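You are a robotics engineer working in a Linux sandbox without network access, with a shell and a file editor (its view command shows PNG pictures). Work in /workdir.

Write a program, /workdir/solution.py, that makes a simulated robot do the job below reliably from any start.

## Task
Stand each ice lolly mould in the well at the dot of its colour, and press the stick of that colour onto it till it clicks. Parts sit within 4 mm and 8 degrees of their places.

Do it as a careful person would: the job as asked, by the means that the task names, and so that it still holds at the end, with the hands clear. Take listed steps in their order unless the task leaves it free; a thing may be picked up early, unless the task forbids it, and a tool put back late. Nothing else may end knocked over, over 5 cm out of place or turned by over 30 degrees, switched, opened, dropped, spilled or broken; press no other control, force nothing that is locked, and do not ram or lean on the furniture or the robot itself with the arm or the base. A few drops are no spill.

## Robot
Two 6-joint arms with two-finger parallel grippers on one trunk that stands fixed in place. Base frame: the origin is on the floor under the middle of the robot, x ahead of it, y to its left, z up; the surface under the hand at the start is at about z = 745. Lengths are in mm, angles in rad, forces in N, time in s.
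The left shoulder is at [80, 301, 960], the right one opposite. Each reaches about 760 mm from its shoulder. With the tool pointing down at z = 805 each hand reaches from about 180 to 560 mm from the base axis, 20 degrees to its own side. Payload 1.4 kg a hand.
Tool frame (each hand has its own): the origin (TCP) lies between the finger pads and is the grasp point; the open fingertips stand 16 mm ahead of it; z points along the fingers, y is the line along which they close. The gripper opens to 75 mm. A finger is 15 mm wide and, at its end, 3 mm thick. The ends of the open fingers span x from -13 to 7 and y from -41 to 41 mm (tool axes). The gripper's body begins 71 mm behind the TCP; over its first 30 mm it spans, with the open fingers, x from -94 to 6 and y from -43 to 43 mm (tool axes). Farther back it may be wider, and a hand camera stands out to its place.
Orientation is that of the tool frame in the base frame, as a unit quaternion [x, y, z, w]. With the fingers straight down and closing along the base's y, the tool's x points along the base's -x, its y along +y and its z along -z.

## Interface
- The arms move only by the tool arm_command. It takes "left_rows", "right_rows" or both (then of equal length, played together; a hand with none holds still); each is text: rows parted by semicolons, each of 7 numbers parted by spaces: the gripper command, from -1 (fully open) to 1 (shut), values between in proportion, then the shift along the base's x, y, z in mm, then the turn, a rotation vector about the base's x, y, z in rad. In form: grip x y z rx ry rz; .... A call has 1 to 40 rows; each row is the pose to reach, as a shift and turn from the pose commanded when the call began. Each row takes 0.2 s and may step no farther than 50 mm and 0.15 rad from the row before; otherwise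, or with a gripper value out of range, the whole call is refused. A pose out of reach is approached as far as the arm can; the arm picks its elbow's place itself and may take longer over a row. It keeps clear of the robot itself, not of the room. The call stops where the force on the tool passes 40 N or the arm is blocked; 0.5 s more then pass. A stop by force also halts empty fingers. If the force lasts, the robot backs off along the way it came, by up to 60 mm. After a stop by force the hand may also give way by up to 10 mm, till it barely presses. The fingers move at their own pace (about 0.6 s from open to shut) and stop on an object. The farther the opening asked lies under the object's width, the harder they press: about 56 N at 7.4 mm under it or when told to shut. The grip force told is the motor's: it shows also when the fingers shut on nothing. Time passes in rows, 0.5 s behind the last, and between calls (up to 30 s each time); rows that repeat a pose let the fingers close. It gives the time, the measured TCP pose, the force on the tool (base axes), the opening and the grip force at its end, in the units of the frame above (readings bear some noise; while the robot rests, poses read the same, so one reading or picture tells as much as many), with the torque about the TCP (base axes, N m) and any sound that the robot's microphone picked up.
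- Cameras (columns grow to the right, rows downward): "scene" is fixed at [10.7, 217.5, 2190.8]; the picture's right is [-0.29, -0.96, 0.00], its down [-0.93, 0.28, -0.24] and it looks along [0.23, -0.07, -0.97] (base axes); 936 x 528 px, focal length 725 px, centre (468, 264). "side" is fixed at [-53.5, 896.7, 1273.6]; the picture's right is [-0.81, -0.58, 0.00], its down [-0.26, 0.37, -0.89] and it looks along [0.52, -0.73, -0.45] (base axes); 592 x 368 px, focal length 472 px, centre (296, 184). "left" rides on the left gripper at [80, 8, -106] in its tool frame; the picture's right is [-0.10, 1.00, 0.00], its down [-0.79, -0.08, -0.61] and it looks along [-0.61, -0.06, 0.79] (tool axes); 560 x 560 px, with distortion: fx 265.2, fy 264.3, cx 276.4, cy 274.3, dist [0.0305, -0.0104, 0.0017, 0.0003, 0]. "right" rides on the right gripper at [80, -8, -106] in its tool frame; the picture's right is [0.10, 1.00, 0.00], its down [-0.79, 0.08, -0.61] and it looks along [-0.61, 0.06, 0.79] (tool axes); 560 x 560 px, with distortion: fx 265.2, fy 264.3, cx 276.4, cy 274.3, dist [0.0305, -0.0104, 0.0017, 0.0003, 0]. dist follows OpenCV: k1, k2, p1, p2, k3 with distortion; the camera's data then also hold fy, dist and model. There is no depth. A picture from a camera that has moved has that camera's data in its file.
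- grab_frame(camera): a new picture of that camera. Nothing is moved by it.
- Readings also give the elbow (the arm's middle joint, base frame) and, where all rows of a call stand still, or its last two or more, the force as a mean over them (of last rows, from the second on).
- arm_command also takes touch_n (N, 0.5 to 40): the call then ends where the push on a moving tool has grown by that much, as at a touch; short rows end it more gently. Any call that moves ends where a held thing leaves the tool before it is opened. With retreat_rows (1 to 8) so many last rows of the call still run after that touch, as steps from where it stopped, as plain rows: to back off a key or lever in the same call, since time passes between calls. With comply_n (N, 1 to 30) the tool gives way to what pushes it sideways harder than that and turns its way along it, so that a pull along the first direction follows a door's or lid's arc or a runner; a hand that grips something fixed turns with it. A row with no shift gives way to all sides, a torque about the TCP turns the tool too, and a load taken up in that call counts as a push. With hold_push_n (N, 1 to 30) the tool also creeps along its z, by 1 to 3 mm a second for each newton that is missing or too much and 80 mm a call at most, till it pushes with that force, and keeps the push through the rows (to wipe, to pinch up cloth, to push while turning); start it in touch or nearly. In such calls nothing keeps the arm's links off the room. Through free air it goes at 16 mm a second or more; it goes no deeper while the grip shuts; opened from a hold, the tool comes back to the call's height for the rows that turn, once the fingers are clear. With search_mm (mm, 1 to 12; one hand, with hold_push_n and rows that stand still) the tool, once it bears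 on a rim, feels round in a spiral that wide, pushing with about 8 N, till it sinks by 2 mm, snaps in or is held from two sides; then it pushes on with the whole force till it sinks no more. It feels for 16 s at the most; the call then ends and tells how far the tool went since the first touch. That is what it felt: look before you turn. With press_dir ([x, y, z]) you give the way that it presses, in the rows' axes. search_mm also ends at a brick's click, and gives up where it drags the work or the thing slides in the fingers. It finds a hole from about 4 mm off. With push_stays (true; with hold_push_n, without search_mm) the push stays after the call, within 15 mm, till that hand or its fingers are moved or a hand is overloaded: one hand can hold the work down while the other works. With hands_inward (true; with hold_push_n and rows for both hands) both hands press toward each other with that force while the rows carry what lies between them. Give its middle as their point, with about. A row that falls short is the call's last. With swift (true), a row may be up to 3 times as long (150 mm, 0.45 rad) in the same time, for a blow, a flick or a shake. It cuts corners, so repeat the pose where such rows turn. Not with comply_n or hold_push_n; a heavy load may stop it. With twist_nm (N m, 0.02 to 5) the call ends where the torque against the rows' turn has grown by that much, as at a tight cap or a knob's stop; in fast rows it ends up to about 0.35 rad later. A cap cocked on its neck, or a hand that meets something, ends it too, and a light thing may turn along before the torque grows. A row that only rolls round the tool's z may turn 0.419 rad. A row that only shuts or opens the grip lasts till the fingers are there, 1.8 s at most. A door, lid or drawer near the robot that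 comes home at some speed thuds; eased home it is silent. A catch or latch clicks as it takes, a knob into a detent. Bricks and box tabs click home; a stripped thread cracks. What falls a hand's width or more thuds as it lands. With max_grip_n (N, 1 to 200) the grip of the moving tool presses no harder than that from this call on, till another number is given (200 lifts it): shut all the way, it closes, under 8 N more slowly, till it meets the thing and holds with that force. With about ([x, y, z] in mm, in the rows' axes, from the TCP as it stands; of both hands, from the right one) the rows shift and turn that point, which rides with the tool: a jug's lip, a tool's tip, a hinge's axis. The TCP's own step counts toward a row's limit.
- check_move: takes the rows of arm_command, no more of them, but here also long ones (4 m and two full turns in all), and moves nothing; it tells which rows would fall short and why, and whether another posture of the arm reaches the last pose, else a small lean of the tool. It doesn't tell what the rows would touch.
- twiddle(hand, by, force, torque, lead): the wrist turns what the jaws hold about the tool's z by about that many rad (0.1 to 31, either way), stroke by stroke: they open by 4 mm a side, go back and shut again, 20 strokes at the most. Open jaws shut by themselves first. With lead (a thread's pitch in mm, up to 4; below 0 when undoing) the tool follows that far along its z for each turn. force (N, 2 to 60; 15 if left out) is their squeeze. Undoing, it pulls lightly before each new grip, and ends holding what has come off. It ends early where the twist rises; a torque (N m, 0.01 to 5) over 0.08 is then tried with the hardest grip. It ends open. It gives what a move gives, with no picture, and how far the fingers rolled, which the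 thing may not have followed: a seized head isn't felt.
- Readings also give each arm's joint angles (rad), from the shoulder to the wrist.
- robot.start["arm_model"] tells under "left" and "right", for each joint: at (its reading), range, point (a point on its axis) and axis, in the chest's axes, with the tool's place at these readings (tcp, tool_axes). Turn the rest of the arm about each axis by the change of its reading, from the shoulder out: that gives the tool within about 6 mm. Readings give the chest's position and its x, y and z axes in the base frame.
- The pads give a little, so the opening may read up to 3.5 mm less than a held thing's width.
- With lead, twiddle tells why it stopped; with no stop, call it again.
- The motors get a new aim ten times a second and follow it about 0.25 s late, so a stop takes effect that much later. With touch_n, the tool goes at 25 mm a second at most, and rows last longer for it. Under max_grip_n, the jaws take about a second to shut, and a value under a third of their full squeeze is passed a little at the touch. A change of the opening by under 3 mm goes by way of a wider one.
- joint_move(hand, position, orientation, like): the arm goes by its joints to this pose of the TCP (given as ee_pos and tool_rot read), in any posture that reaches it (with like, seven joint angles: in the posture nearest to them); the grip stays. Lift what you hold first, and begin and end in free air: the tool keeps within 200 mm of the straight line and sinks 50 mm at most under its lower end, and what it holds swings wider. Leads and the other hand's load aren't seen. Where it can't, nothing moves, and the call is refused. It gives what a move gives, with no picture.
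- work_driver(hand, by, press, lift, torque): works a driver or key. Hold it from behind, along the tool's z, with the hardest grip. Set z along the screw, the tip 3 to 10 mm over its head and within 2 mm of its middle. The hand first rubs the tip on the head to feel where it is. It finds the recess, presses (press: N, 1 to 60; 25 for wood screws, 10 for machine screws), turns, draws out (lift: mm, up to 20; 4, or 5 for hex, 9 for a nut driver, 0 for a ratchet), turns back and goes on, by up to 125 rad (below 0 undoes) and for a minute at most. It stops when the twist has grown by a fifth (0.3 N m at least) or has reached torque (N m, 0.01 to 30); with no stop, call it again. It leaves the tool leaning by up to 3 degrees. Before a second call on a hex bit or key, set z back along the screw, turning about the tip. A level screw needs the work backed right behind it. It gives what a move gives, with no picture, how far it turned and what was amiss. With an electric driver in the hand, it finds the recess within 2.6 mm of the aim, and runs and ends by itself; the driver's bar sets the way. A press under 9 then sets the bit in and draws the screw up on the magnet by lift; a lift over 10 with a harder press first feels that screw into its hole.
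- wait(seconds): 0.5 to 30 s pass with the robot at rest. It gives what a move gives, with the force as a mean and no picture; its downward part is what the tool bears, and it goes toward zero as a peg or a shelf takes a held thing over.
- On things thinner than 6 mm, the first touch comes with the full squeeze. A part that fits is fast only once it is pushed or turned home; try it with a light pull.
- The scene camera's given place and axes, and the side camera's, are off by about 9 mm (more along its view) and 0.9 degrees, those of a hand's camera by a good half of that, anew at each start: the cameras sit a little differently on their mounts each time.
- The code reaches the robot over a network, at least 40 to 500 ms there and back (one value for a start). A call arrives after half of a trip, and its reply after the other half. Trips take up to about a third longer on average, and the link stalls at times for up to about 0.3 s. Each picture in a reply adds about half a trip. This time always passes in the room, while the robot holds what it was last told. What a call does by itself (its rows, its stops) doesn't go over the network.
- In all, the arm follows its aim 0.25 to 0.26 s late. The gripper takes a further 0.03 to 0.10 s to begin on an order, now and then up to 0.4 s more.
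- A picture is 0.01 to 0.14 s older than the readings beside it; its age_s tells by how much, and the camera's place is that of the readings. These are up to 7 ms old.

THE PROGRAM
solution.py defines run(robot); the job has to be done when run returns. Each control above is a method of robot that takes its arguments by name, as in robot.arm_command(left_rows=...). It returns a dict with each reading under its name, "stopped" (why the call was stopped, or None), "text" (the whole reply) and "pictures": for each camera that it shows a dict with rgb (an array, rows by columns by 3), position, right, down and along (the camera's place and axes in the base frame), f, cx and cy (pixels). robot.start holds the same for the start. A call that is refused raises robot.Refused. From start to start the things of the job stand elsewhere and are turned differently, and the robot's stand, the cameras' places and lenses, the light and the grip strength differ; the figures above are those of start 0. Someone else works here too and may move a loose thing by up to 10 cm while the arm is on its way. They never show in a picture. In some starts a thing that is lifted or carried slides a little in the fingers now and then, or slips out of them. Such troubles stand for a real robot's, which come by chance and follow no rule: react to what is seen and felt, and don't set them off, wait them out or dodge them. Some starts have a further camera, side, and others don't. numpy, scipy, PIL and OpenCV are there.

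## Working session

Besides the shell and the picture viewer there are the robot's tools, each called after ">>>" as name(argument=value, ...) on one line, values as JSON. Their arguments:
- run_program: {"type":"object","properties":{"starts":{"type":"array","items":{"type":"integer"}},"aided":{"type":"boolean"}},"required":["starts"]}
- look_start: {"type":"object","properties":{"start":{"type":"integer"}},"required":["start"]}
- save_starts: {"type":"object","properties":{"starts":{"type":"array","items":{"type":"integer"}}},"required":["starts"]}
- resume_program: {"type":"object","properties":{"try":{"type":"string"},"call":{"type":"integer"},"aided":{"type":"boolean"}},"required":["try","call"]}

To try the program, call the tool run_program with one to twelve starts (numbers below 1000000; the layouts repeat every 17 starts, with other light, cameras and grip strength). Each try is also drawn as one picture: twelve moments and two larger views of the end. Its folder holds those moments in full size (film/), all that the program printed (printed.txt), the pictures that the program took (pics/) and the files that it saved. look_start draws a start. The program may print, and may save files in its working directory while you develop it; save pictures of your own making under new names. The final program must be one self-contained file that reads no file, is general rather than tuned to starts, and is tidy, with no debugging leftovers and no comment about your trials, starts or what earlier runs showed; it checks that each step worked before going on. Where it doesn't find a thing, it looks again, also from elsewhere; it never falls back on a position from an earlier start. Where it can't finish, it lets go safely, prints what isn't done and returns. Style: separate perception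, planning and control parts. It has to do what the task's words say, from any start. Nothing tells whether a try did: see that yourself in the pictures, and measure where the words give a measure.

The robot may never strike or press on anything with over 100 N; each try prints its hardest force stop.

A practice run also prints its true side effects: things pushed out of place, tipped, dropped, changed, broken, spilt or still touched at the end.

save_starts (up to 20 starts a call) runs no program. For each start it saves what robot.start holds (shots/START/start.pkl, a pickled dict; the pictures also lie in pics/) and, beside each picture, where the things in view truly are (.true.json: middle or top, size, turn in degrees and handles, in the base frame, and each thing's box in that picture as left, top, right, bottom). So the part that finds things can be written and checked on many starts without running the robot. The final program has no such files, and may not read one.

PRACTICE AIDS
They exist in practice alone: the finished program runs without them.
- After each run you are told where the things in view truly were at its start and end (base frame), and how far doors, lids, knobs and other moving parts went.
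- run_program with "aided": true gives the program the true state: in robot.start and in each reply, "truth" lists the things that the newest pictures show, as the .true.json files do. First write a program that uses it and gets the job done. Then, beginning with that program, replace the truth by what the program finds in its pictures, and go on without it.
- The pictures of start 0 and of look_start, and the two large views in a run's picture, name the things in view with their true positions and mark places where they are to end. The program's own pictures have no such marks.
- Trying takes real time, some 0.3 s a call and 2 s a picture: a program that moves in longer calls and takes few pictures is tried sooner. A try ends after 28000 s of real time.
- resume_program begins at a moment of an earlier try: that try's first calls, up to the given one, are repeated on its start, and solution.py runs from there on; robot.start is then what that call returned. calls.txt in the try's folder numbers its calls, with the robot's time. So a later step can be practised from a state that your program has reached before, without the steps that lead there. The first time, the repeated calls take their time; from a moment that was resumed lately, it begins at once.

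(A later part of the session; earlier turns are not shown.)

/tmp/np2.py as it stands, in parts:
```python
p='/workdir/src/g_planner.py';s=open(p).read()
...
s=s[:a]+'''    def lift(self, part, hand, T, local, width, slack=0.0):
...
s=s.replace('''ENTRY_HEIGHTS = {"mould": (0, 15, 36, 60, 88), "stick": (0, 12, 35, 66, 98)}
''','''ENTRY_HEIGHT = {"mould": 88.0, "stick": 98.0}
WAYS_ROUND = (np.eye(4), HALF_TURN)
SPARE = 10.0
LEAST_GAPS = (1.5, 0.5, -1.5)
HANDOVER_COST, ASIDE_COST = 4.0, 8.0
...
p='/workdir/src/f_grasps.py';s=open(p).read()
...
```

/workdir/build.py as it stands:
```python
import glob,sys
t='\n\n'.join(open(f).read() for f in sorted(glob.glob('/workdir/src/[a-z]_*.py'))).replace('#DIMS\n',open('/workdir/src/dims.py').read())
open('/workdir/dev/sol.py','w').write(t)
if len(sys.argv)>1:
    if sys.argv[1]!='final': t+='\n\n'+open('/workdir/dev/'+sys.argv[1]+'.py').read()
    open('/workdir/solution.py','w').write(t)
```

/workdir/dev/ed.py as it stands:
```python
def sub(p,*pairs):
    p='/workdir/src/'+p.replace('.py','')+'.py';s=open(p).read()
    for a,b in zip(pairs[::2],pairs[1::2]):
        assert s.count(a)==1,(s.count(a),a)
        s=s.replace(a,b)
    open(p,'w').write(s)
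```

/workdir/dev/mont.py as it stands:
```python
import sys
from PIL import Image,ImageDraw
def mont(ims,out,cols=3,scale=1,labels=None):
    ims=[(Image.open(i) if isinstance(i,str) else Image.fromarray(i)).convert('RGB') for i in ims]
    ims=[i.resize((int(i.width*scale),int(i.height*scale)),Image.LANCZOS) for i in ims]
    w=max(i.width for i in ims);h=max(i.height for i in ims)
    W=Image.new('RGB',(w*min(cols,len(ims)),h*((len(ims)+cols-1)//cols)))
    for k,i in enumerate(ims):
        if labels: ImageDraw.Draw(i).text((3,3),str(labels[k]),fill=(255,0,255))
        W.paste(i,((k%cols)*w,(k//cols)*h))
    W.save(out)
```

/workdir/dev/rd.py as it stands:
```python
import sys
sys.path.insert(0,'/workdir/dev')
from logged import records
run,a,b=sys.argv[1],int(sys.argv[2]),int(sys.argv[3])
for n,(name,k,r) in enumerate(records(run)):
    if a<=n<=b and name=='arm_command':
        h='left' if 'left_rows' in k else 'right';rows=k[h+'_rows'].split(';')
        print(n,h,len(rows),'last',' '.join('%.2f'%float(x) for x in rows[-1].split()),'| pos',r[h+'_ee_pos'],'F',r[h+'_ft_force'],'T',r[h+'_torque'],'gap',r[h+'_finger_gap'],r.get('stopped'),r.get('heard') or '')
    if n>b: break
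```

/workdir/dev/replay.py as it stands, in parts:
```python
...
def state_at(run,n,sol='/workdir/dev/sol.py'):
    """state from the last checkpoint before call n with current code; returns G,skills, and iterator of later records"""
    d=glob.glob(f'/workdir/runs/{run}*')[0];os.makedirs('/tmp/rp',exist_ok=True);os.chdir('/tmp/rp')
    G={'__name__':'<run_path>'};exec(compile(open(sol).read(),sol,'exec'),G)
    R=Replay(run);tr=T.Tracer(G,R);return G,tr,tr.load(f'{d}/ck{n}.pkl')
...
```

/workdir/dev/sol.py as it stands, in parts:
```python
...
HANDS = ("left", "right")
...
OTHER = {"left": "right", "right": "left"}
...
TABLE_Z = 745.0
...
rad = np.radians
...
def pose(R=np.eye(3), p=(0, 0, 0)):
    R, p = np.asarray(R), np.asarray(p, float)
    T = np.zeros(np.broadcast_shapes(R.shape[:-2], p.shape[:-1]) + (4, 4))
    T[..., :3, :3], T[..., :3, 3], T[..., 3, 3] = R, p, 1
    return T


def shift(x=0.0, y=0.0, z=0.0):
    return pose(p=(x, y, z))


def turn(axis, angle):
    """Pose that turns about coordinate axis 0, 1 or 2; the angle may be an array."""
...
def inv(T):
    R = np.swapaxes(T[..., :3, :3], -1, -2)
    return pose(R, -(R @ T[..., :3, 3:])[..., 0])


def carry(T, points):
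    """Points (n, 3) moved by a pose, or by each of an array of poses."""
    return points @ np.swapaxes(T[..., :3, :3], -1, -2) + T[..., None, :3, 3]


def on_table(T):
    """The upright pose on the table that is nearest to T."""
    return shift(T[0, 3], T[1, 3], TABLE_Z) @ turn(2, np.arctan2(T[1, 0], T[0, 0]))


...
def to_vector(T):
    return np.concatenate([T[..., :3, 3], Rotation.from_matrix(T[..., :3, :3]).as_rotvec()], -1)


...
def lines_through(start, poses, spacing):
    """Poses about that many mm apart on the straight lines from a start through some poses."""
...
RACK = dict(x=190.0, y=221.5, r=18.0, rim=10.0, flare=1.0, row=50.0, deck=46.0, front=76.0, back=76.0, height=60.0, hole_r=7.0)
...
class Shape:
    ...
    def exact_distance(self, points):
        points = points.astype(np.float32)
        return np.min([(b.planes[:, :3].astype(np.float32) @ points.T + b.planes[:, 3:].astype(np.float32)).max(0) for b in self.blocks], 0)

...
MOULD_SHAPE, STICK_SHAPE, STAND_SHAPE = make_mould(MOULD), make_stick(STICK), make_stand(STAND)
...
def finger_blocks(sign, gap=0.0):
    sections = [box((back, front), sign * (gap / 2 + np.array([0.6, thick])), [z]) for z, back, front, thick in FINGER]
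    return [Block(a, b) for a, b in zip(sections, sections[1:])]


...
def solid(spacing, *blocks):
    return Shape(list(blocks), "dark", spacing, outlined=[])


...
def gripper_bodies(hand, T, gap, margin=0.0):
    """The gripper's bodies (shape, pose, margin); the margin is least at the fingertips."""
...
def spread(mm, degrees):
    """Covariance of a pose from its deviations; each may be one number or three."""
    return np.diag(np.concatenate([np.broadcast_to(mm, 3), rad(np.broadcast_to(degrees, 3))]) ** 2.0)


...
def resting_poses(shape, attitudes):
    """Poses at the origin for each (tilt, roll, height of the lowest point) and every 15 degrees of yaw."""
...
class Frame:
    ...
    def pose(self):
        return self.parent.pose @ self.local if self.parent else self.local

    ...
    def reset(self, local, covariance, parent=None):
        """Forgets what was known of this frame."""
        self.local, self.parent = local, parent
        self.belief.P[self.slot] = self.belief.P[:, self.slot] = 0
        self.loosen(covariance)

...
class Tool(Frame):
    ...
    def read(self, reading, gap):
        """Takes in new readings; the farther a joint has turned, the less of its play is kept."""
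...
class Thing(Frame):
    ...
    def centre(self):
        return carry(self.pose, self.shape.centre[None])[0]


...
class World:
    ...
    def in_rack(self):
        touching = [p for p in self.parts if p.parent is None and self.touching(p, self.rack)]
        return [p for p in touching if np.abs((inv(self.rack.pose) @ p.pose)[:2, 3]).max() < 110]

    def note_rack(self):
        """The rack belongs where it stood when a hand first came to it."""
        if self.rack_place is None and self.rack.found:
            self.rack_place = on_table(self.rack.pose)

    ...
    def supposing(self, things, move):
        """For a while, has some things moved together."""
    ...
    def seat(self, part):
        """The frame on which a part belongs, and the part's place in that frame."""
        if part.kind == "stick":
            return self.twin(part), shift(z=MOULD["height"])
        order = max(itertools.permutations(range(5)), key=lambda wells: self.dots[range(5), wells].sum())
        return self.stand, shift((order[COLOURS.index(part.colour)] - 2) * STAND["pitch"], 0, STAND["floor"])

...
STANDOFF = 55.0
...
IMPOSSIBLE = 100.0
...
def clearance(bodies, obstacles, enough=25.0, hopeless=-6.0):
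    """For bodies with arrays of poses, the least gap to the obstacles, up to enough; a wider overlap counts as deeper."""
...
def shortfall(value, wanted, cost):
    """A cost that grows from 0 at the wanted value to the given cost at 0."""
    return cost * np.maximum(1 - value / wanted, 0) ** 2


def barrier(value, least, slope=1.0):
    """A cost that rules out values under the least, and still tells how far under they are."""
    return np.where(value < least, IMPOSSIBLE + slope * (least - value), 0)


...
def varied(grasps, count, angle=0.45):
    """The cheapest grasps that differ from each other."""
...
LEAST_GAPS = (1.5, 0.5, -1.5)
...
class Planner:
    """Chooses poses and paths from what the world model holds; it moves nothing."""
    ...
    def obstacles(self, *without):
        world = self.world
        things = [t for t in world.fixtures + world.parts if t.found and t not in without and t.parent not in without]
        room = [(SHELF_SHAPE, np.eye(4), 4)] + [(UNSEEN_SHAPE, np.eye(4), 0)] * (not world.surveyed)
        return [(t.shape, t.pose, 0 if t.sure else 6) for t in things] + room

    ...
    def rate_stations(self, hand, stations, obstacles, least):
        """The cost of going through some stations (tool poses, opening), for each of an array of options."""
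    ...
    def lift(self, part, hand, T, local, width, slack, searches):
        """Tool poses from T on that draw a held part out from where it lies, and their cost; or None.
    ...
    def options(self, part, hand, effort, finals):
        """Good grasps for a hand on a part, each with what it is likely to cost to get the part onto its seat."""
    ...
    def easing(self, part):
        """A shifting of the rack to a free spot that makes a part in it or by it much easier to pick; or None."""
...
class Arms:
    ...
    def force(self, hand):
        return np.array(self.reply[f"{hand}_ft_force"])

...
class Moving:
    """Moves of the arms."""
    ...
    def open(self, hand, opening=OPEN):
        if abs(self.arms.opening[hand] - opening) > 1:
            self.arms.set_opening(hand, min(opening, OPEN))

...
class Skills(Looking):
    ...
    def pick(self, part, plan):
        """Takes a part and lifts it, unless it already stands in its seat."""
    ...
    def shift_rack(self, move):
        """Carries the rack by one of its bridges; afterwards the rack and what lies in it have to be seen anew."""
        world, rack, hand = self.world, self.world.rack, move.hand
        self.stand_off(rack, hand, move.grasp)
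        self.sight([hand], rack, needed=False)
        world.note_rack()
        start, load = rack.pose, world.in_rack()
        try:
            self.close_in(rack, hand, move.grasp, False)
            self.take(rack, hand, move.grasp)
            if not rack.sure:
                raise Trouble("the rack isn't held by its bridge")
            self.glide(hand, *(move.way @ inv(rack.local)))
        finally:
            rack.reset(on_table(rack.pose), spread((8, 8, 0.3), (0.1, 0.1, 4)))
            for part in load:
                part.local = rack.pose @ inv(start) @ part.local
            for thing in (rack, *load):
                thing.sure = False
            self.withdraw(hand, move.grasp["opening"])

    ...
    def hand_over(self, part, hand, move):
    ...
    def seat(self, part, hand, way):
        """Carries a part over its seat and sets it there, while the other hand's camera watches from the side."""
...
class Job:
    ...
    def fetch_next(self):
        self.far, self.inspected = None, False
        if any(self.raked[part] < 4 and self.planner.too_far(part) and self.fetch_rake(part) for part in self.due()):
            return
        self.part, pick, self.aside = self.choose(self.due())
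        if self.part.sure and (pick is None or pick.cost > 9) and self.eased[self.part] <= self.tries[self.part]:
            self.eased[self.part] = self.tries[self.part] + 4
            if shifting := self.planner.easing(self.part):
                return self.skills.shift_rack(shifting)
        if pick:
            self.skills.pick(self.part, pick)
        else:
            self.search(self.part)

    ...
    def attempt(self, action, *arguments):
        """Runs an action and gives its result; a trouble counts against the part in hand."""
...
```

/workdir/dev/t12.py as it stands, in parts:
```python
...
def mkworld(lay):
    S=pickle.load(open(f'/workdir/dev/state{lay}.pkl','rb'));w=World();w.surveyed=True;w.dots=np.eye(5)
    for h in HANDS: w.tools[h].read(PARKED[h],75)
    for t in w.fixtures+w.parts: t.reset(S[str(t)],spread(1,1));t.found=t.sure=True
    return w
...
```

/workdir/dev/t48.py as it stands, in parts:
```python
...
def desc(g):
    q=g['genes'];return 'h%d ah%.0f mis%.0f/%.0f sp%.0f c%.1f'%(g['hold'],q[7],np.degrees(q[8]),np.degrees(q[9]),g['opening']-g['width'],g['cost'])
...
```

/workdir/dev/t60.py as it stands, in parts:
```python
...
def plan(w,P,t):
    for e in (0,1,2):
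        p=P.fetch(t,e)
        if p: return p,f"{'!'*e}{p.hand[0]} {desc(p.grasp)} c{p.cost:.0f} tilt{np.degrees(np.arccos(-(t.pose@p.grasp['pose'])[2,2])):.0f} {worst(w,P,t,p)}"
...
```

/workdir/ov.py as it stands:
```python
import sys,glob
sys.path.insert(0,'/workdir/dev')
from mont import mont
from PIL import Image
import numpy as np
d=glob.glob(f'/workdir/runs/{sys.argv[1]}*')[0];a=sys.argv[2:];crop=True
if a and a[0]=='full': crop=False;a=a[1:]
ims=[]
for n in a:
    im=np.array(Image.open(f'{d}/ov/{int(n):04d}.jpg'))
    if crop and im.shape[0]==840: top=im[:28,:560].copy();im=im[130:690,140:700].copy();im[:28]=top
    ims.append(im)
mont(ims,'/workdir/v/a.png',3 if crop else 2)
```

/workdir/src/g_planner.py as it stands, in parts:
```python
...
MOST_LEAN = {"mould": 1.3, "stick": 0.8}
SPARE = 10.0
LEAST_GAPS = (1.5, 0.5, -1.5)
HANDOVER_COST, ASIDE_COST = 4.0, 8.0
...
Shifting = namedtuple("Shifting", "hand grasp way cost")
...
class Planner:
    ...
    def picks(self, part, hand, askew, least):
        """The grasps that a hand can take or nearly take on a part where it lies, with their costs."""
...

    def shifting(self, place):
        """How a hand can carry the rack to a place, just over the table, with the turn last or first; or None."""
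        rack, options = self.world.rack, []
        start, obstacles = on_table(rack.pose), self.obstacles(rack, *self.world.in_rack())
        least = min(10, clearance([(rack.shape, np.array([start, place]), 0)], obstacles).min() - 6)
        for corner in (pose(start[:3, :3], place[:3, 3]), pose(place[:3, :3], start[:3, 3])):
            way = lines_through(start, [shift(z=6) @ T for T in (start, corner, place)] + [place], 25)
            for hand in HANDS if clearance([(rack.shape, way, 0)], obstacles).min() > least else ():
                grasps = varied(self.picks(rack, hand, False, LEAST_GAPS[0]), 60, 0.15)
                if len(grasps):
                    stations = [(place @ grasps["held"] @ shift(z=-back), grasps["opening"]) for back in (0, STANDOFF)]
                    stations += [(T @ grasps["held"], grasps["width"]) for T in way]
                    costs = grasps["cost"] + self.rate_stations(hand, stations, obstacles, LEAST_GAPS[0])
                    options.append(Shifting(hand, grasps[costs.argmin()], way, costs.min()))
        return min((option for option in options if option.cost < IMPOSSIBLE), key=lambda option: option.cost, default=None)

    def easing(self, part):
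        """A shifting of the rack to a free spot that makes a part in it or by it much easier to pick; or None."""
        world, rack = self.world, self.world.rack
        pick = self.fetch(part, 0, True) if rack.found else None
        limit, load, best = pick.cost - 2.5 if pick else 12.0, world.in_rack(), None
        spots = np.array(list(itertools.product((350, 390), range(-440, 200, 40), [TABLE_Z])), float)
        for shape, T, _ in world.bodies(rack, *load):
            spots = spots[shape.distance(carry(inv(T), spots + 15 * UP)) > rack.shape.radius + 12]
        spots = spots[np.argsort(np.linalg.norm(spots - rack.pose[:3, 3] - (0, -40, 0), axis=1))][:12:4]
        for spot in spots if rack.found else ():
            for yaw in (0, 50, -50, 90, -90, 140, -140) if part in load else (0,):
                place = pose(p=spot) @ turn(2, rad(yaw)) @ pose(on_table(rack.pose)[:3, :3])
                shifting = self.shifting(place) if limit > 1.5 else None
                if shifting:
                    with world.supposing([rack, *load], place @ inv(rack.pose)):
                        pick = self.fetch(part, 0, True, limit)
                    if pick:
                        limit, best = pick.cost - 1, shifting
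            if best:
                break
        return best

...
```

```bash
cd /workdir && python3 dev/rd.py 030 178 200; rm -f v/a.png; python3 ov.py 030 182 184 191
```

```text
179 right 21 last 1.00 -66.11 558.38 61.04 -0.09 -0.06 1.92 | pos [548.9, -14.3, 909.9] F [3.2, 0.9, 0.4] T [-0.01, 0.0, -0.03] gap 10.8 None 
180 right 10 last 1.00 -153.69 138.11 -12.99 0.03 -0.09 0.76 | pos [395.5, 125.0, 896.9] F [1.3, 0.2, -0.8] T [0.02, 0.02, -0.06] gap 10.8 None 
181 left 21 last 0.37 214.30 -341.86 -103.41 -1.15 -0.72 -1.09 | pos [394.5, 197.8, 910.4] F [0.1, 0.1, 0.1] T [0.01, 0.0, 0.03] gap 24.0 None 
183 left 5 last 0.37 4.71 -25.12 -4.06 0.02 0.00 -0.00 | pos [398.7, 172.2, 902.2] F [0.8, 1.4, -0.4] T [0.03, -0.02, -0.01] gap 24.0 None 
185 left 7 last 0.37 2.85 -25.13 -8.03 0.00 0.01 -0.00 | pos [402.0, 151.1, 895.5] F [0.2, 1.7, -0.2] T [-0.03, 0.01, -0.02] gap 23.9 None 
186 left 8 last 0.37 -3.05 61.29 11.09 -0.00 0.01 0.03 | pos [396.8, 205.6, 908.6] F [-0.9, -1.4, 0.8] T [0.0, -0.03, 0.03] gap 24.0 None 
187 left 21 last 0.37 -217.19 333.58 108.18 1.13 0.71 1.08 | pos [182.1, 540.5, 1009.2] F [0.1, -0.5, -1.1] T [0.02, -0.02, 0.01] gap 24.0 None 
188 left 21 last 0.37 215.24 -346.15 -110.53 -1.17 -0.70 -1.10 | pos [397.6, 196.3, 908.1] F [-0.1, 0.6, -0.6] T [-0.02, -0.02, 0.0] gap 24.0 None 
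190 left 5 last 0.37 2.98 -26.59 -2.43 0.02 -0.00 -0.00 | pos [399.1, 168.6, 901.9] F [1.7, 1.3, -0.9] T [0.0, -0.01, -0.01] gap 24.0 None 
192 left 7 last 0.37 2.65 -24.64 -7.36 0.00 0.00 -0.00 | pos [402.7, 149.7, 895.7] F [0.3, 3.4, -1.0] T [-0.04, 0.01, -0.02] gap 23.9 None 
193 left 8 last 0.37 -2.53 62.57 12.05 -0.00 0.01 0.03 | pos [398.5, 204.5, 911.0] F [-1.2, -0.4, -0.2] T [-0.01, -0.03, -0.01] gap 24.0 None 
194 left 21 last 0.37 -218.51 334.80 108.25 1.14 0.70 1.08 | pos [183.1, 540.1, 1011.3] F [-0.3, 0.1, 0.3] T [-0.01, -0.01, -0.02] gap 24.0 None 
195 left 21 last 0.37 215.52 -346.92 -110.59 -1.17 -0.70 -1.10 | pos [396.5, 195.3, 907.5] F [0.4, -0.7, 0.3] T [0.03, -0.02, 0.02] gap 24.0 None 
197 left 5 last 0.37 2.80 -27.00 -2.04 0.02 -0.00 -0.00 | pos [399.7, 167.9, 901.3] F [1.5, -0.3, -0.1] T [-0.03, 0.02, 0.03] gap 24.0 None 
199 left 7 last 0.37 2.68 -24.63 -7.58 0.00 -0.00 -0.00 | pos [403.4, 148.0, 894.9] F [0.6, 3.1, 0.3] T [-0.06, 0.05, 0.0] gap 23.9 None 
200 left 8 last 0.37 -1.62 62.06 11.16 -0.00 0.01 0.03 | pos [397.9, 203.0, 909.3] F [-0.4, -1.3, 0.6] T [0.0, 0.02, -0.02] gap 24.0 None 
```

View /workdir/v/a.png

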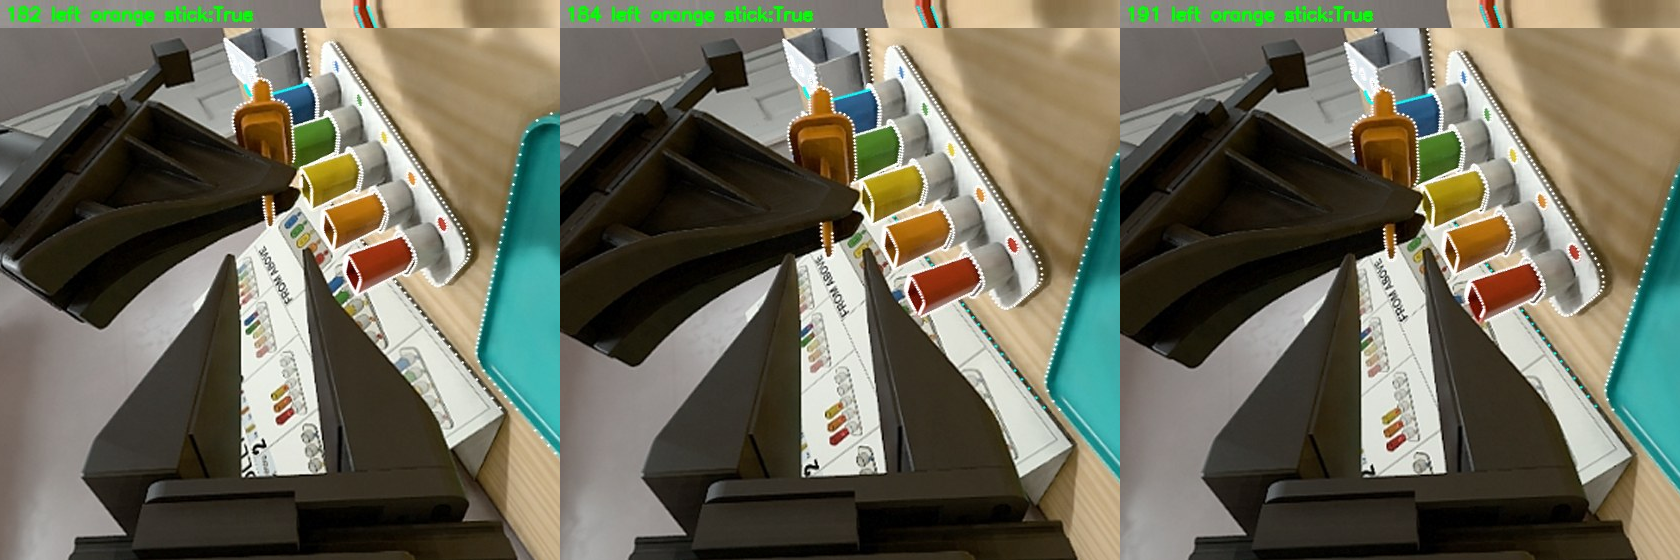

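```bash
cd /workdir && cat dev/replay.py dev/logged.py; ls runs/030_start53 | tr '\n' ' '
```

```text
"""replay.py RUN [own] : runs the run's own solution.py (or current one) on the log; exposes G (globals), tr"""
import sys,glob,os,traceback
sys.path.insert(0,'/workdir/dev')
from logged import *
import tracer as T
def replay(run,own=False,upto=None):
    d=glob.glob(f'/workdir/runs/{run}*')[0];os.makedirs('/tmp/rp',exist_ok=True);os.chdir('/tmp/rp')
    G={'__name__':'<run_path>'};p=d+'/solution.py' if own else '/workdir/solution.py';exec(compile(open(p).read(),p,'exec'),G)
    R=Replay(run);R.upto=upto;keep=[];ini=T.Tracer.__init__
    def init(s,*a,**k): ini(s,*a,**k);keep.append(s)
    T.Tracer.__init__=init
    try: G['run'](R)
    except End as e: print('END',e)
    except Exception: traceback.print_exc(limit=-2)
    return G,keep[0]
def state_at(run,n,sol='/workdir/dev/sol.py'):
    """state from the last checkpoint before call n with current code; returns G,skills, and iterator of later records"""
    d=glob.glob(f'/workdir/runs/{run}*')[0];os.makedirs('/tmp/rp',exist_ok=True);os.chdir('/tmp/rp')
    G={'__name__':'<run_path>'};exec(compile(open(sol).read(),sol,'exec'),G)
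    R=Replay(run);tr=T.Tracer(G,R);return G,tr,tr.load(f'{d}/ck{n}.pkl')
def look_state(run,n):
    """(G, world, view, focus) just before the observe of call n, with the current dev/sol.py"""
    import sol
    d=glob.glob(f'/workdir/runs/{run}*')[0] if run!='rp' else '/tmp/rp'
    tr=T.Tracer.__new__(T.Tracer);tr.G=sol.__dict__;tr.robot=None
    return tr.load(f'{d}/st/{n}.pkl' if str(n).isdigit() else f'{d}/{n}.pkl')
import pickle,time,cv2,numpy as np
def pack(r):
    r=dict(r)
    if r.get('pictures'): r['pictures']={k:{**p,'rgb':cv2.imencode('.png',p['rgb'],[16,1])[1]} for k,p in r['pictures'].items()}
    return r
def unpack(r):
    r=dict(r)
    if r.get('pictures'): r['pictures']={k:{**p,'rgb':cv2.imdecode(p['rgb'],1)} for k,p in r['pictures'].items()}
    return r
class Logged:
    def __init__(s,robot):
        s.r=robot;s.start=robot.start;s.Refused=robot.Refused;s.f=open('log.pkl','wb');s.n=0;s.truth={t['name']:t for t in robot.start.get('truth') or []};s.last=None;pickle.dump(('start',{},pack(s.start)),s.f)
    def __getattr__(s,name):
        def call(**k):
            r=getattr(s.r,name)(**k);s.n+=1;pickle.dump((name,k,pack(r)),s.f);s.f.flush();s.truth.update({t['name']:t for t in r.get('truth') or []});s.last=r;return r
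        return call
def records(d):
    import glob
    f=open(glob.glob(f'/workdir/runs/{d}*/log.pkl')[0],'rb')
    while True:
        try: yield pickle.load(f)
        except EOFError: return
class End(Exception): pass
class Replay:
    class Refused(Exception): pass
    def __init__(s,d): s.it=records(d);s.start=unpack(next(s.it)[2]);s.n=0
    def __getattr__(s,name):
        def call(**k):
            try: n,k0,r=next(s.it)
            except StopIteration: raise End('end of log')
            s.n+=1
            if n!=name: raise End(f'diverged at {s.n}: {n} vs {name}')
            return unpack(r)
        return call
calls.txt ck0.pkl ck105.pkl ck117.pkl ck133.pkl ck145.pkl ck160.pkl ck177.pkl ck178.pkl ck186.pkl ck193.pkl ck200.pkl ck207.pkl ck214.pkl ck22.pkl ck221.pkl ck236.pkl ck248.pkl ck270.pkl ck28.pkl ck283.pkl ck297.pkl ck319.pkl ck330.pkl ck350.pkl ck364.pkl ck377.pkl ck38.pkl ck400.pkl ck412.pkl ck424.pkl ck440.pkl ck462.pkl ck470.pkl ck55.pkl ck64.pkl ck79.pkl ck91.pkl film film.png log.pkl ov pics printed.txt solution.py st trace.txt 
```

```bash
cd /workdir/dev && export OMP_NUM_THREADS=1 OPENBLAS_NUM_THREADS=1 && cat > t61.py <<'E'
from replay import *
import numpy as np
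np.set_printoptions(precision=1,suppress=True,linewidth=170)
run,n=sys.argv[1],int(sys.argv[2])
G,tr,job=state_at(run,n);R=tr.robot.r
for _ in range(n): next(R.it)
globals().update({k:v for k,v in G.items() if k[0]!='_'})
w=job.world;sk=job.skills
gl=Moving.glide
def glide(s,h,*p,**k):
    gl(s,h,*p,**k);t=w.tools[h];o=w.tools[OTHER[h]]
    v=to_vector(inv(t.pose)@p[-1]);print('glide',h,'miss(tool)',v[:3],np.degrees(v[3:]),'lag',(s.arms.command[h]-t.reading)*1000,'joints',np.degrees(t.joints),
      'gap',clearance(gripper_bodies(h,t.pose[None],t.gap),gripper_bodies(o.hand,o.pose,o.gap)),'goalgap',clearance(gripper_bodies(h,p[-1][None],t.gap),gripper_bodies(o.hand,o.pose,o.gap)),'F',s.arms.force(h),s.arms.force(o.hand))
Moving.glide=glide
for _ in range(int(sys.argv[3])): job.attempt(job.step)
E
python3 t61.py 030 178 3
```

```text
glide left miss(tool) [-0.3 -1.6  0.1] [0.2 0.1 0.2] lag [ -7.9 -12.6   3.7   0.6   2.9   3.5] joints [  4.5  31.8  21.5 -60.5 -73.3  -1. ] gap [14.] goalgap [13.9] F [ 0.8  1.4 -0.4] [1.5 0.  0.2]
glide left miss(tool) [ 1.  -1.4  4.3] [0.  0.9 0.5] lag [-20.6  -6.3  -4.8   8.2   7.5  -4.5] joints [  1.2  30.8  26.6 -77.5 -72.5  13. ] gap [-1.1] goalgap [-3.] F [ 0.2  1.7 -0.2] [ 0.9 -0.5 -1.1]
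Trouble: the fingers don't get round the orange stick
glide left miss(tool) [-0.7  0.1 -0. ] [ 0.3 -0.   0.4] lag [-6.  -8.1  4.4 -5.   0.9 -0.5] joints [  3.9  32.1  21.2 -60.8 -73.4   0.3] gap [12.6] goalgap [12.6] F [ 1.7  1.3 -0.9] [ 1.2  0.3 -0.3]
glide left miss(tool) [ 1.3 -0.5  5.7] [0.1 0.7 0.3] lag [-23.1  -5.9   5.2 -20.1   8.1  16.8] joints [  1.   31.3  25.7 -76.4 -72.8  12.4] gap [-1.2] goalgap [-3.2] F [ 0.3  3.4 -1. ] [ 1.2 -1.8  0.5]
Trouble: the fingers don't get round the orange stick
glide left miss(tool) [-0.1 -1.   0.1] [ 0.1 -0.1  0.1] lag [ -7.3 -16.8  13.1 -16.7   4.8  16.2] joints [  3.8  32.6  20.6 -60.  -73.5  -0.5] gap [12.5] goalgap [12.6] F [ 1.5 -0.3 -0.1] [ 1.1  0.5 -0.2]
glide left miss(tool) [ 1.9 -1.3  4.8] [0.  0.8 0.5] lag [-22.1  -9.    2.2  -2.9   8.2   1.1] joints [  0.7  31.6  25.6 -77.1 -72.8  13.3] gap [-1.1] goalgap [-3.] F [0.6 3.1 0.3] [ 0.3 -2.1  0.2]
Trouble: the fingers don't get round the orange stick
```

```bash
cd /workdir/dev && export OMP_NUM_THREADS=1 OPENBLAS_NUM_THREADS=1 && cat ed.py && cat > /tmp/e1.py <<'E'
import sys;sys.path.insert(0,'/workdir/dev')
from ed import sub
sub('g_planner',
'''        """Those options for the other hand that keep clear of a hand's grasp, coming and going."""''',
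'''        """Those options for the other hand that keep clear of a hand's grasp, as the one comes and shuts and the other opens and goes."""''',
'''        for back, away in ((0, 0), (20, 0), (STANDOFF, 0), (0, 20), (0, 45)):
''','''        coming = [(back, "opening", 0, 0) for back in (0, 20, STANDOFF)]
        going = [(0, "width", away, spare) for away, spare in ((0, 0), (0, 14), (20, 14), (45, 14))]
        for back, fingers, away, spare in coming + going:
''',
'''grasp["width"] + (0 if back else 14))''','''grasp["width"] + spare)''',
'''options["width" if away else "opening"][alive])''','''options[fingers][alive])''',
'''            faults = (np.maximum(first_gap - 1 - slack - part_gaps, 0).sum(1) + np.maximum(-slack - gaps, 0).sum(1)
                      + 200 * np.maximum(0.01 - room, 0).sum(1))
''','''            least = np.clip(GRAZING, first_gap - 1 - slack, first_gap - 1 - slack + 0.3 * come)
            faults = np.maximum(least - part_gaps, 0).sum(1) + np.maximum(-slack - gaps, 0).sum(1) + 200 * np.maximum(0.01 - room, 0).sum(1)
''',
'''LEAST_GAPS = (1.5, 0.5, -1.5)
''','''LEAST_GAPS, GRAZING = (1.5, 0.5, -1.5), -2.0
''',
'''        """The cost of reaching a part with each of the grasps; what failed before is shunned."""''',
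'''        """The cost of reaching a part with each of the grasps. Nothing else may be between the fingers; what failed before is shunned."""''',
'''        costs = self.rate_stations(hand, stations, obstacles, least)
        costs += shortfall(np.clip(''','''        costs = self.rate_stations(hand, stations, obstacles, least)
        costs += barrier(clearance([(SHUT_FINGERS, tools, 0)], self.obstacles(part), 0.0), GRAZING)
        costs += shortfall(np.clip(''')
sub('b_shapes','''PALM_SHAPE = solid(''','''SHUT_FINGERS = solid(3.0, *finger_blocks(-1)[:5], *finger_blocks(1)[:5])
PALM_SHAPE = solid(''')
sub('j_job','''        self.part, self.far, self.aside, self.inspected = None, None, False, False
''','''        self.part, self.far, self.aside, self.inspected, self.fumbles = None, None, False, False, 0
''','''        self.far, self.inspected = None, False
''','''        self.far, self.inspected, self.fumbles = None, False, 0
''','''        """The next step with a part that is in a hand."""''','''        """The next step with a part that is in a hand; after two fumbled hand-overs it is laid down, to be picked afresh."""''',
'''self.aside or self.tries[part] >= self.PATIENCE)''','''self.aside or self.fumbles > 1 or self.tries[part] >= self.PATIENCE)''',
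'''            skills.hand_over(part, hand, move)
''','''            self.fumbles += 1
            skills.hand_over(part, hand, move)
            self.fumbles = 0
''')
E
python3 /tmp/e1.py; cd .. && python3 build.py && cat > dev/t62.py <<'E'
"""sticks lengthwise wholly under a bridge"""
from t60 import *
def scene2(k):
    rng=np.random.default_rng(k);lay=2 if k<4 else int(rng.integers(17));w=mkworld(lay);t=w.sticks['yellow']
    for p in w.parts:
        if p is not t: f,l=w.seat(p);p.reset(l,spread(1,1),f);p.home=True;p.clicked=p.kind=='stick'
    rests=resting_poses(STICK_SHAPE,[(76,0,4.2),(106,0,4.2),(106,0,4.2),(73,90,4.2),(112,90,4.2)])
    while True:
        T=turn(2,rng.uniform(0,6.28))@rests[rng.integers(len(rests))];c=carry(T,t.shape.centre[None])[0]
        if abs(T[1,2])>0.3: continue
        x,y=rng.uniform(-30,30),(-50 if k<4 else rng.choice([-50,50]))+rng.normal()*4
        T=on_table(w.rack.pose)@shift(x-c[0],y-c[1],-TABLE_Z)@T
        if w.rack.shape.exact_distance(carry(inv(on_table(w.rack.pose))@T,t.shape.cloud)).min()>-0.2: break
    w.rack.local=on_table(w.rack.pose);t.reset(T,spread(1,1));L=inv(w.rack.pose)@T
    return w,Planner(w),t,f'{k} lay{lay} at {x:.0f},{y:.0f} yaw {np.degrees(np.arctan2(L[1,2],L[0,2])):.0f} tilt {np.degrees(np.arccos(L[2,2])):.0f} roll{90*(abs(L[2,1])>.5)}'
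if __name__=='__main__':
  for k in range(int(sys.argv[1]),int(sys.argv[2])):
    w,P,t,s=scene2(k);T0=time.time();p,r=plan(w,P,t);o=[s,r]
    if p is None or p.cost>9:
        w.note_rack();m=P.easing(t)
        if m:
            M=m.way[-1]@inv(w.rack.pose);o.append(f'ease {np.degrees(np.arctan2(M[1,0],M[0,0])):.0f}')
            for x in [w.rack]+w.in_rack(): x.local=M@x.local
            o.append(plan(w,P,t)[1])
        else: o.append('no easing')
    print(' | '.join(o),f'{time.time()-T0:.0f}s',flush=True)
E
cd dev; (timeout 560 python3 t62.py 0 10 > /tmp/a.txt 2>&1 &  timeout 560 python3 t62.py 10 20 > /tmp/b.txt 2>&1; wait); cat /tmp/a.txt /tmp/b.txt
```

```text
def sub(p,*pairs):
    p='/workdir/src/'+p.replace('.py','')+'.py';s=open(p).read()
    for a,b in zip(pairs[::2],pairs[1::2]):
        assert s.count(a)==1,(s.count(a),a)
        s=s.replace(a,b)
    open(p,'w').write(s)
0 lay2 at 6,-46 yaw -17 tilt 112 roll90 | NONE | no easing 41s
1 lay2 at 20,-48 yaw -13 tilt 106 roll0 | r h6 m8 c18 tilt51 pen0.9/0 | ease 50 | r h7 m5 c17 tilt44 pen0.9/0 18s
2 lay2 at 9,-46 yaw -171 tilt 76 roll0 | !r h6 m15 c17 tilt55 pen1.3/0 | ease 50 | r h6 m14 c16 tilt32 pen1.0/0 25s
3 lay2 at 18,-52 yaw -14 tilt 76 roll0 | r h6 m9 c18 tilt53 pen1.1/0 | ease 90 | r h7 m6 c15 tilt43 pen1.7/0 18s
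4 lay12 at -7,51 yaw -6 tilt 76 roll0 | !!r h6 m16 c20 tilt45 pen0.7/0 | ease 50 | l h6 m9 c14 tilt32 pen0.8/0 43s
5 lay11 at -7,47 yaw 169 tilt 106 roll0 | !!l h6 m15 c19 tilt44 pen0.9/0 | ease -50 | r h6 m15 c16 tilt38 pen0.7/0 37s
6 lay7 at -8,45 yaw 4 tilt 106 roll0 | !l h6 m16 c17 tilt41 pen0.6/0 | ease -50 | r h7 m13 c16 tilt45 pen0.7/0 33s
7 lay16 at 17,48 yaw 8 tilt 73 roll90 | NONE | no easing 39s
8 lay12 at 22,49 yaw -170 tilt 73 roll90 | NONE | no easing 49s
9 lay7 at 25,48 yaw -166 tilt 112 roll90 | NONE | no easing 43s
10 lay13 at 20,49 yaw -15 tilt 112 roll90 | NONE | no easing 48s
11 lay2 at 27,56 yaw 167 tilt 76 roll0 | NONE | ease 90 | r h0 m14 c9 tilt65 pen1.4/0 35s
12 lay10 at -23,50 yaw -7 tilt 112 roll90 | NONE | no easing 43s
13 lay15 at -25,-48 yaw -173 tilt 112 roll90 | NONE | no easing 44s
14 lay2 at 12,-51 yaw 175 tilt 112 roll90 | !!r h3 m3 c19 tilt1 nolift | no easing 45s
15 lay15 at -9,44 yaw 8 tilt 112 roll90 | NONE | no easing 40s
16 lay9 at 21,52 yaw 173 tilt 106 roll0 | !!r h6 m16 c19 tilt46 pen0.5/0 | ease -50 | r h6 m13 c14 tilt35 pen0.8/0 39s
17 lay12 at -7,47 yaw 17 tilt 106 roll0 | !!r h6 m17 c18 tilt43 pen1.1/0 | ease -90 | r h6 m16 c14 tilt42 pen1.0/0 38s
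18 lay15 at 8,50 yaw 167 tilt 73 roll90 | NONE | no easing 38s
19 lay10 at -14,53 yaw 3 tilt 106 roll0 | NONE | ease -50 | r h6 m3 c15 tilt32 pen0.6/0 30s
```

```bash
cd /workdir/dev && export OMP_NUM_THREADS=1 OPENBLAS_NUM_THREADS=1 && cat > t63.py <<'E'
from t62 import *
for k in map(int,sys.argv[1:]):
    w,P,t,s=scene2(k);print(s)
    for yaw in (None,0,50,-50,90,-90,140,-140):
        place=w.rack.pose if yaw is None else pose(p=(350,-300,TABLE_Z))@turn(2,rad(yaw))@pose(on_table(w.rack.pose)[:3,:3])
        with w.supposing([w.rack,t],place@inv(w.rack.pose)):
            o=[]
            for e in (0,1):
              for h in HANDS:
                g=P.options(t,h,e,None)
                if len(g):
                    g=g[g['cost'].argmin()]
                    l=P.lift(t,h,t.pose@g['pose'],inv(g['pose']),g['width'],0.5-LEAST_GAPS[e],3) if g['cost']<100 else None
                    o.append(f"{'!'*e}{h[0]} {desc(g)} c{g['cost']:.0f} L{l and round(l[1],1)}")
            print('  ',yaw,' | '.join(o),flush=True)
E
(timeout 560 python3 t63.py 0 7 > /tmp/a.txt 2>&1 &  timeout 560 python3 t63.py 14 13 > /tmp/b.txt 2>&1; wait); cat /tmp/a.txt /tmp/b.txt
```

```text
0 lay2 at 6,-46 yaw -17 tilt 112 roll90
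   None l h2 m11 c423 LNone | r h3 m8 c422 LNone | !l h1 m19 c332 LNone | !r h0 m32 c113 LNone
   0 l h2 m6 c423 LNone | r h3 m8 c421 LNone | !l h5 m21 c420 LNone | !r h4 m30 c109 LNone
   50 l h5 m9 c108 LNone | r h5 m12 c108 LNone | !l h5 m16 c108 LNone | !r h5 m11 c107 LNone
   -50 l h0 m30 c423 LNone | r h5 m28 c114 LNone | !l h1 m21 c415 LNone | !r h4 m34 c109 LNone
   90 l h5 m40 c417 LNone | r h3 m5 c110 LNone | !l h5 m14 c108 LNone | !r h3 m3 c109 LNone
   -90 l h0 m37 c426 LNone | r h5 m12 c108 LNone | !l h7 m5 c113 LNone | !r h3 m1 c107 LNone
   140 l h5 m9 c109 LNone | r h3 m10 c110 LNone | !l h5 m11 c108 LNone | !r h3 m10 c108 LNone
   -140 l h0 m40 c426 LNone | r h5 m4 c108 LNone | !l h5 m29 c417 LNone | !r h5 m7 c109 LNone
7 lay16 at 17,48 yaw 8 tilt 73 roll90
   None l h4 m4 c110 LNone | r h4 m24 c424 LNone | !l h4 m3 c109 LNone | !r h1 m30 c116 LNone
   0 l h4 m34 c425 LNone | r h4 m4 c421 LNone | !l h4 m29 c424 LNone | !r h3 m8 c107 LNone
   50 l h1 m28 c426 LNone | r h4 m3 c109 LNone | !l h7 m24 c218 LNone | !r h3 m5 c106 LNone
   -50 l h2 m32 c426 LNone | r h4 m4 c421 LNone | !l h1 m24 c113 LNone | !r h4 m9 c108 LNone
   90 l h4 m15 c423 LNone | r h7 m12 c217 LNone | !l h4 m13 c112 LNone | !r h3 m3 c110 LNone
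   -90 l h1 m17 c425 LNone | r h4 m0 c107 LNone | !l h1 m33 c218 LNone | !r h4 m2 c107 LNone
   140 l h1 m15 c424 LNone | r h4 m4 c422 LNone | !l h1 m32 c115 LNone | !r h3 m11 c110 LNone
   -140 l h2 m7 c425 LNone | r h4 m2 c421 LNone | !l h2 m9 c424 LNone | !r h3 m1 c110 LNone
14 lay2 at 12,-51 yaw 175 tilt 112 roll90
   None l h2 m33 c426 LNone | r h0 m15 c421 LNone | !l h5 m31 c415 LNone | !r h3 m3 c111 LNone
   0 l h2 m26 c426 LNone | r h0 m15 c420 LNone | !l h7 m19 c112 LNone | !r h3 m6 c114 LNone
   50 l h0 m46 c428 LNone | r h5 m15 c110 LNone | !l h2 m32 c427 LNone | !r h5 m14 c109 LNone
   -50 l h0 m21 c423 LNone | r h0 m7 c420 LNone | !l h3 m24 c110 LNone | !r h3 m5 c106 LNone
   90 l h2 m23 c425 LNone | r h7 m16 c113 LNone | !l h5 m27 c217 LNone | !r h3 m16 c108 LNone
   -90 l h5 m10 c417 LNone | r h3 m11 c109 LNone | !l h5 m30 c114 LNone | !r h3 m7 c107 LNone
   140 l h2 m19 c424 LNone | r h3 m6 c110 LNone | !l h7 m6 c417 LNone | !r h3 m6 c110 LNone
   -140 l h2 m5 c423 LNone | r h0 m13 c421 LNone | !l h2 m4 c424 LNone | !r h3 m18 c109 LNone
13 lay15 at -25,-48 yaw -173 tilt 112 roll90
   None l h7 m27 c330 LNone | r h2 m1 c423 LNone | !l h7 m8 c110 LNone | !r h5 m26 c115 LNone
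   0 l h7 m12 c425 LNone | r h2 m1 c423 LNone | !l h7 m19 c114 LNone | !r h3 m10 c114 LNone
   50 l h5 m31 c420 LNone | r h5 m31 c414 LNone | !l h5 m32 c415 LNone | !r h7 m22 c114 LNone
   -50 l h2 m25 c425 LNone | r h7 m4 c422 LNone | !l h1 m34 c420 LNone | !r h5 m16 c110 LNone
   90 l h5 m22 c415 LNone | r h5 m19 c113 LNone | !l h5 m19 c110 LNone | !r h3 m12 c108 LNone
   -90 l h5 m25 c417 LNone | r h7 m24 c322 LNone | !l h1 m20 c332 LNone | !r h5 m22 c111 LNone
   140 l h5 m6 c423 LNone | r h2 m16 c423 LNone | !l h5 m30 c114 LNone | !r h3 m21 c110 LNone
   -140 l h2 m3 c423 LNone | r h5 m21 c415 LNone | !l h5 m17 c414 LNone | !r h3 m2 c109 LNone
```

```bash
cd /workdir && grep -n "def lines_through" -A14 src/a_geometry.py; grep -n "def on_table" -A6 src/a_geometry.py; grep -n "JOINT_LOW" src/a_geometry.py; awk '$2>745 && $2<830' runs/029_start53/calls.txt | tr '\n' ';'; ls runs/029_start53/pics | grep png | awk -F_ '$1>335 && $1<452' | tr '\n' ' '; cat dev/t42.py dev/t46.py
```

```text
105:def lines_through(start, poses, spacing):
106-    """Poses about that many mm apart on the straight lines from a start through some poses."""
107-    steps = []
108-    for A, B in zip([start, *poses], poses):
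109-        v = to_vector(inv(A) @ B)
110-        shares = np.linspace(0, 1, int(max(np.linalg.norm(v[:3]), 100 * np.linalg.norm(v[3:])) / spacing) + 2)[1:, None]
111-        steps.append(A @ pose(Rotation.from_rotvec(shares * v[3:]).as_matrix(), shares * v[:3]))
112-    return np.concatenate(steps)
113-
114-
115-def tool_pose(p, yaw=0.0, tilt=0.0):
116-    """Tool at p that points down, leaning by tilt toward the direction yaw."""
117-    return pose(p=p) @ turn(2, yaw) @ turn(1, -np.asarray(tilt)) @ pose(POINT_DOWN)
118-
119-
77:def on_table(T):
78-    """The upright pose on the table that is nearest to T."""
79-    return shift(T[0, 3], T[1, 3], TABLE_Z) @ turn(2, np.arctan2(T[1, 0], T[0, 0]))
80-
81-
82-def from_vector(v):
83-    """Pose from six numbers: a shift and a rotation vector."""
30:JOINT_LOW = np.array([-2.58, -1.535, -1.27, -3.106, -1.535, -2.059])
156:    return np.minimum(a - JOINT_LOW, JOINT_HIGH - a).min(-1)
363 746.2 s arm_command;364 748.0 s arm_command;365 749.5 s arm_command;366 750.6 s arm_command;367 752.9 s arm_command;368 753.1 s grab_frame;369 753.7 s grab_frame;370 762.3 s arm_command;371 765.4 s arm_command;372 770.0 s arm_command;373 770.2 s grab_frame;374 774.3 s arm_command;375 774.5 s grab_frame;376 775.1 s grab_frame;377 782.5 s arm_command;378 782.7 s grab_frame;379 789.5 s arm_command;380 793.5 s arm_command;381 794.8 s arm_command;382 794.9 s grab_frame;383 815.8 s arm_command;384 819.6 s arm_command;385 819.8 s grab_frame;386 824.2 s arm_command;387 825.3 s arm_command;388 825.5 s grab_frame;340_left.png 342_left.png 350_left.png 355_left.png 356_right.png 358_left.png 359_right.png 372_left.png 373_right.png 377_right.png 379_right.png 387_right.png 391_right.png 392_left.png 394_right.png 395_left.png 413_right.png 414_left.png 419_right.png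 421_scene.png 422_side.png 424_left.png 428_right.png 432_right.png 435_right.png 437_right.png 440_left.png 446_scene.png 447_side.png 450_left.png """hard sticks: pick cost as is / rack moved"""
from t12 import *
def best(P,t,efforts=(0,1)):
    for e in efforts:
        p=P.fetch(t,e,True)
        if p: return f"{'!'*e}{p.hand[0]}{desc(p.grasp).replace(' ','')}:{p.cost:.1f}"
    return '-'
def alone(lay,c):
    w=mkworld(lay);t=[s for s in w.sticks.values() if s.colour[0]==c][0]
    for p in w.parts:
        if p is not t: f,l=w.seat(p);p.reset(l,spread(1,1),f)
    return w,Planner(w),t
if __name__=='__main__':
  for a in sys.argv[1:]:
    w,P,t=alone(int(a[:-1]),a[-1]);T0=time.time();o=[a,best(P,t),'|']
    R=w.rack.pose
    if np.abs((inv(R)@t.pose)[:2,3]).max()<112:
        t.attach(w.rack)
        for yaw in (0,45,90,135,180,-135,-90,-45):
            w.rack.local=pose(p=(380,-200,745))@turn(2,rad(yaw))@pose(R[:3,:3]);o.append(best(P,t))
    else:
        w.rack.found=False;o.append(best(P,t,(0,1,2)))
    print(*o,f'{time.time()-T0:.0f}s',flush=True)
from t42 import *
for a in sys.argv[1:]:
    w,P,t=alone(int(a[:-1]),a[-1]);T0=time.time();o=[a,best(P,t)]
    w.note_rack();s=P.easing(t);o.append('%.0fs'%(time.time()-T0))
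    if s:
        M=s.way[-1]@inv(w.rack.pose);o.append(f'{s.hand} c{s.cost:.1f} to {s.way[-1][:2,3]} turn {np.degrees(np.arctan2(M[1,0],M[0,0])):.0f} tilt {np.degrees(np.arccos(-s.grasp["pose"][2,2])):.0f} load {len(w.in_rack())}')
        for x in [w.rack]+w.in_rack(): x.local=M@x.local
        o.append(best(P,t));r=P.restoring();o.append(r and f'back {r.hand} c{r.cost:.1f}')
    print(*o,flush=True)
```

```bash
cd /workdir/dev && export OMP_NUM_THREADS=1 OPENBLAS_NUM_THREADS=1 && cat > /tmp/e2.py <<'E'
import sys;sys.path.insert(0,'/workdir/dev')
from ed import sub
s=open('/workdir/src/g_planner.py').read()
a=s.index('    def shifting(self, place):');b=s.index('    def easing(self, part):')
new='''    def carrying(self, ways, bridge=0):
        """How a hand can take the rack along one of some ways, by either bridge or by the one on a given side; or None."""
        rack, options = self.world.rack, []
        obstacles = self.obstacles(rack, *self.world.in_rack())
        for way in ways:
            least = min(10, clearance([(rack.shape, np.array([on_table(rack.pose), way[-1]]), 0)], obstacles).min() - 6)
            for hand in HANDS if clearance([(rack.shape, way, 0)], obstacles).min() > least else ():
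                grasps = self.picks(rack, hand, False, LEAST_GAPS[0])
                grasps = varied(grasps[bridge * grasps["pose"][:, 1, 3] >= 0], 60, 0.15)
                if len(grasps):
                    stations = [(way[-1] @ grasps["held"] @ shift(z=-back), grasps["opening"]) for back in (0, STANDOFF)]
                    stations += [(T @ grasps["held"], grasps["width"]) for T in way]
                    costs = grasps["cost"] + self.rate_stations(hand, stations, obstacles, LEAST_GAPS[0])
                    options.append(Shifting(hand, grasps[costs.argmin()], way, costs.min()))
        return min((option for option in options if option.cost < IMPOSSIBLE), key=lambda option: option.cost, default=None)

    def shifting(self, place):
        """How a hand can carry the rack to a place, just over the table, with the turn last or first; or None."""
        start = on_table(self.world.rack.pose)
        corners = pose(start[:3, :3], place[:3, 3]), pose(place[:3, :3], start[:3, 3])
        return self.carrying([lines_through(start, [shift(z=6) @ T for T in (start, corner, place)] + [place], 25) for corner in corners])

    def tipping(self, part):
        """How a hand can tip the rack up on one end and back, so that a part slides out from under a bridge; or None."""
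        start = on_table(self.world.rack.pose)
        y = (inv(start) @ part.pose)[1, 3]
        if part not in self.world.in_rack() or abs(abs(y) - RACK["row"]) > RACK["deck"] / 2 + 8:
            return None
        angles = TIPPED * (1 - np.abs(np.linspace(-1, 1, 11)))
        ways = {end: start @ shift(y=end * RACK["y"] / 2) @ turn(0, -end * angles) @ shift(y=-end * RACK["y"] / 2) for end in (-1, 1)}
        return next(filter(None, (self.carrying([ways[end]], -end) for end in (np.sign(y), -np.sign(y)))), None)

'''
open('/workdir/src/g_planner.py','w').write(s[:a]+new+s[b:])
sub('g_planner','SPARE = 10.0\n','SPARE, TIPPED = 10.0, rad(42)\n')
sub('j_job','''            self.eased[self.part] = self.tries[self.part] + 4
            if shifting := self.planner.easing(self.part):
                return self.skills.shift_rack(shifting)
''','''            tipping = (pick is None or pick.cost > 13) and self.planner.tipping(self.part)
            if shifting := tipping or self.planner.easing(self.part):
                self.eased[self.part] = self.tries[self.part] + 4
                return self.skills.shift_rack(shifting)
''')
sub('i_skills','"""Carries the rack by one of its bridges; afterwards','"""Carries or tips the rack by one of its bridges; afterwards')
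E
python3 /tmp/e2.py; cd ..; python3 build.py; cd dev; cat > t64.py <<'E'
from t62 import *
for lay in range(17):
  o=[]
  for y in (-50,50):
    w=mkworld(lay);t=w.sticks['yellow']
    for p in w.parts:
        if p is not t: f,l=w.seat(p);p.reset(l,spread(1,1),f);p.home=True;p.clicked=p.kind=='stick'
    T=resting_poses(STICK_SHAPE,[(73,90,4.2)])[0];T=turn(2,-np.arctan2(T[1,2],T[0,2]))@T
    w.rack.local=on_table(w.rack.pose);t.reset(w.rack.pose@shift(0,y,-TABLE_Z)@T,spread(1,1));P=Planner(w);m=P.tipping(t)
    o.append(m and f"{m.hand} c{m.cost:.1f} bridge{m.grasp['pose'][1,3]:.0f}")
  print(lay,w.rack.pose[:2,3].round(),round(np.degrees(np.arctan2(w.rack.pose[1,0],w.rack.pose[0,0]))),o,flush=True)
E
python3 t64.py
```

```text
0 [518. -25.] -90 ['right c1.9 bridge50', 'right c1.9 bridge50']
1 [511. -25.] -90 ['right c1.8 bridge50', 'right c1.8 bridge50']
2 [ 511. -275.] -90 ['right c2.1 bridge50', 'right c2.1 bridge50']
3 [508. -88.] -94 ['right c1.4 bridge50', 'right c1.4 bridge50']
4 [ 511. -175.] -90 ['right c1.7 bridge50', 'right c1.7 bridge50']
5 [511. -75.] -90 ['right c1.7 bridge50', 'right c1.7 bridge50']
6 [511. -25.] -90 ['right c1.8 bridge50', 'right c1.8 bridge50']
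7 [510.  23.] -90 ['right c1.9 bridge50', 'right c1.9 bridge50']
8 [561. -75.] -90 [None, None]
9 [511. -75.] -90 ['right c1.7 bridge50', 'right c1.7 bridge50']
10 [ 511. -125.] -90 ['right c1.8 bridge50', 'right c1.8 bridge50']
11 [511. -25.] -90 ['right c1.8 bridge50', 'right c1.8 bridge50']
12 [509. -97.] -88 ['right c1.9 bridge50', 'right c1.9 bridge50']
13 [511. -75.] -90 ['right c1.7 bridge50', 'right c1.7 bridge50']
14 [511. -25.] -90 ['right c1.8 bridge50', 'right c1.8 bridge50']
15 [511. -75.] -90 ['right c1.7 bridge50', 'right c1.7 bridge50']
16 [515. -32.] -94 ['right c1.6 bridge50', 'right c1.6 bridge50']
```

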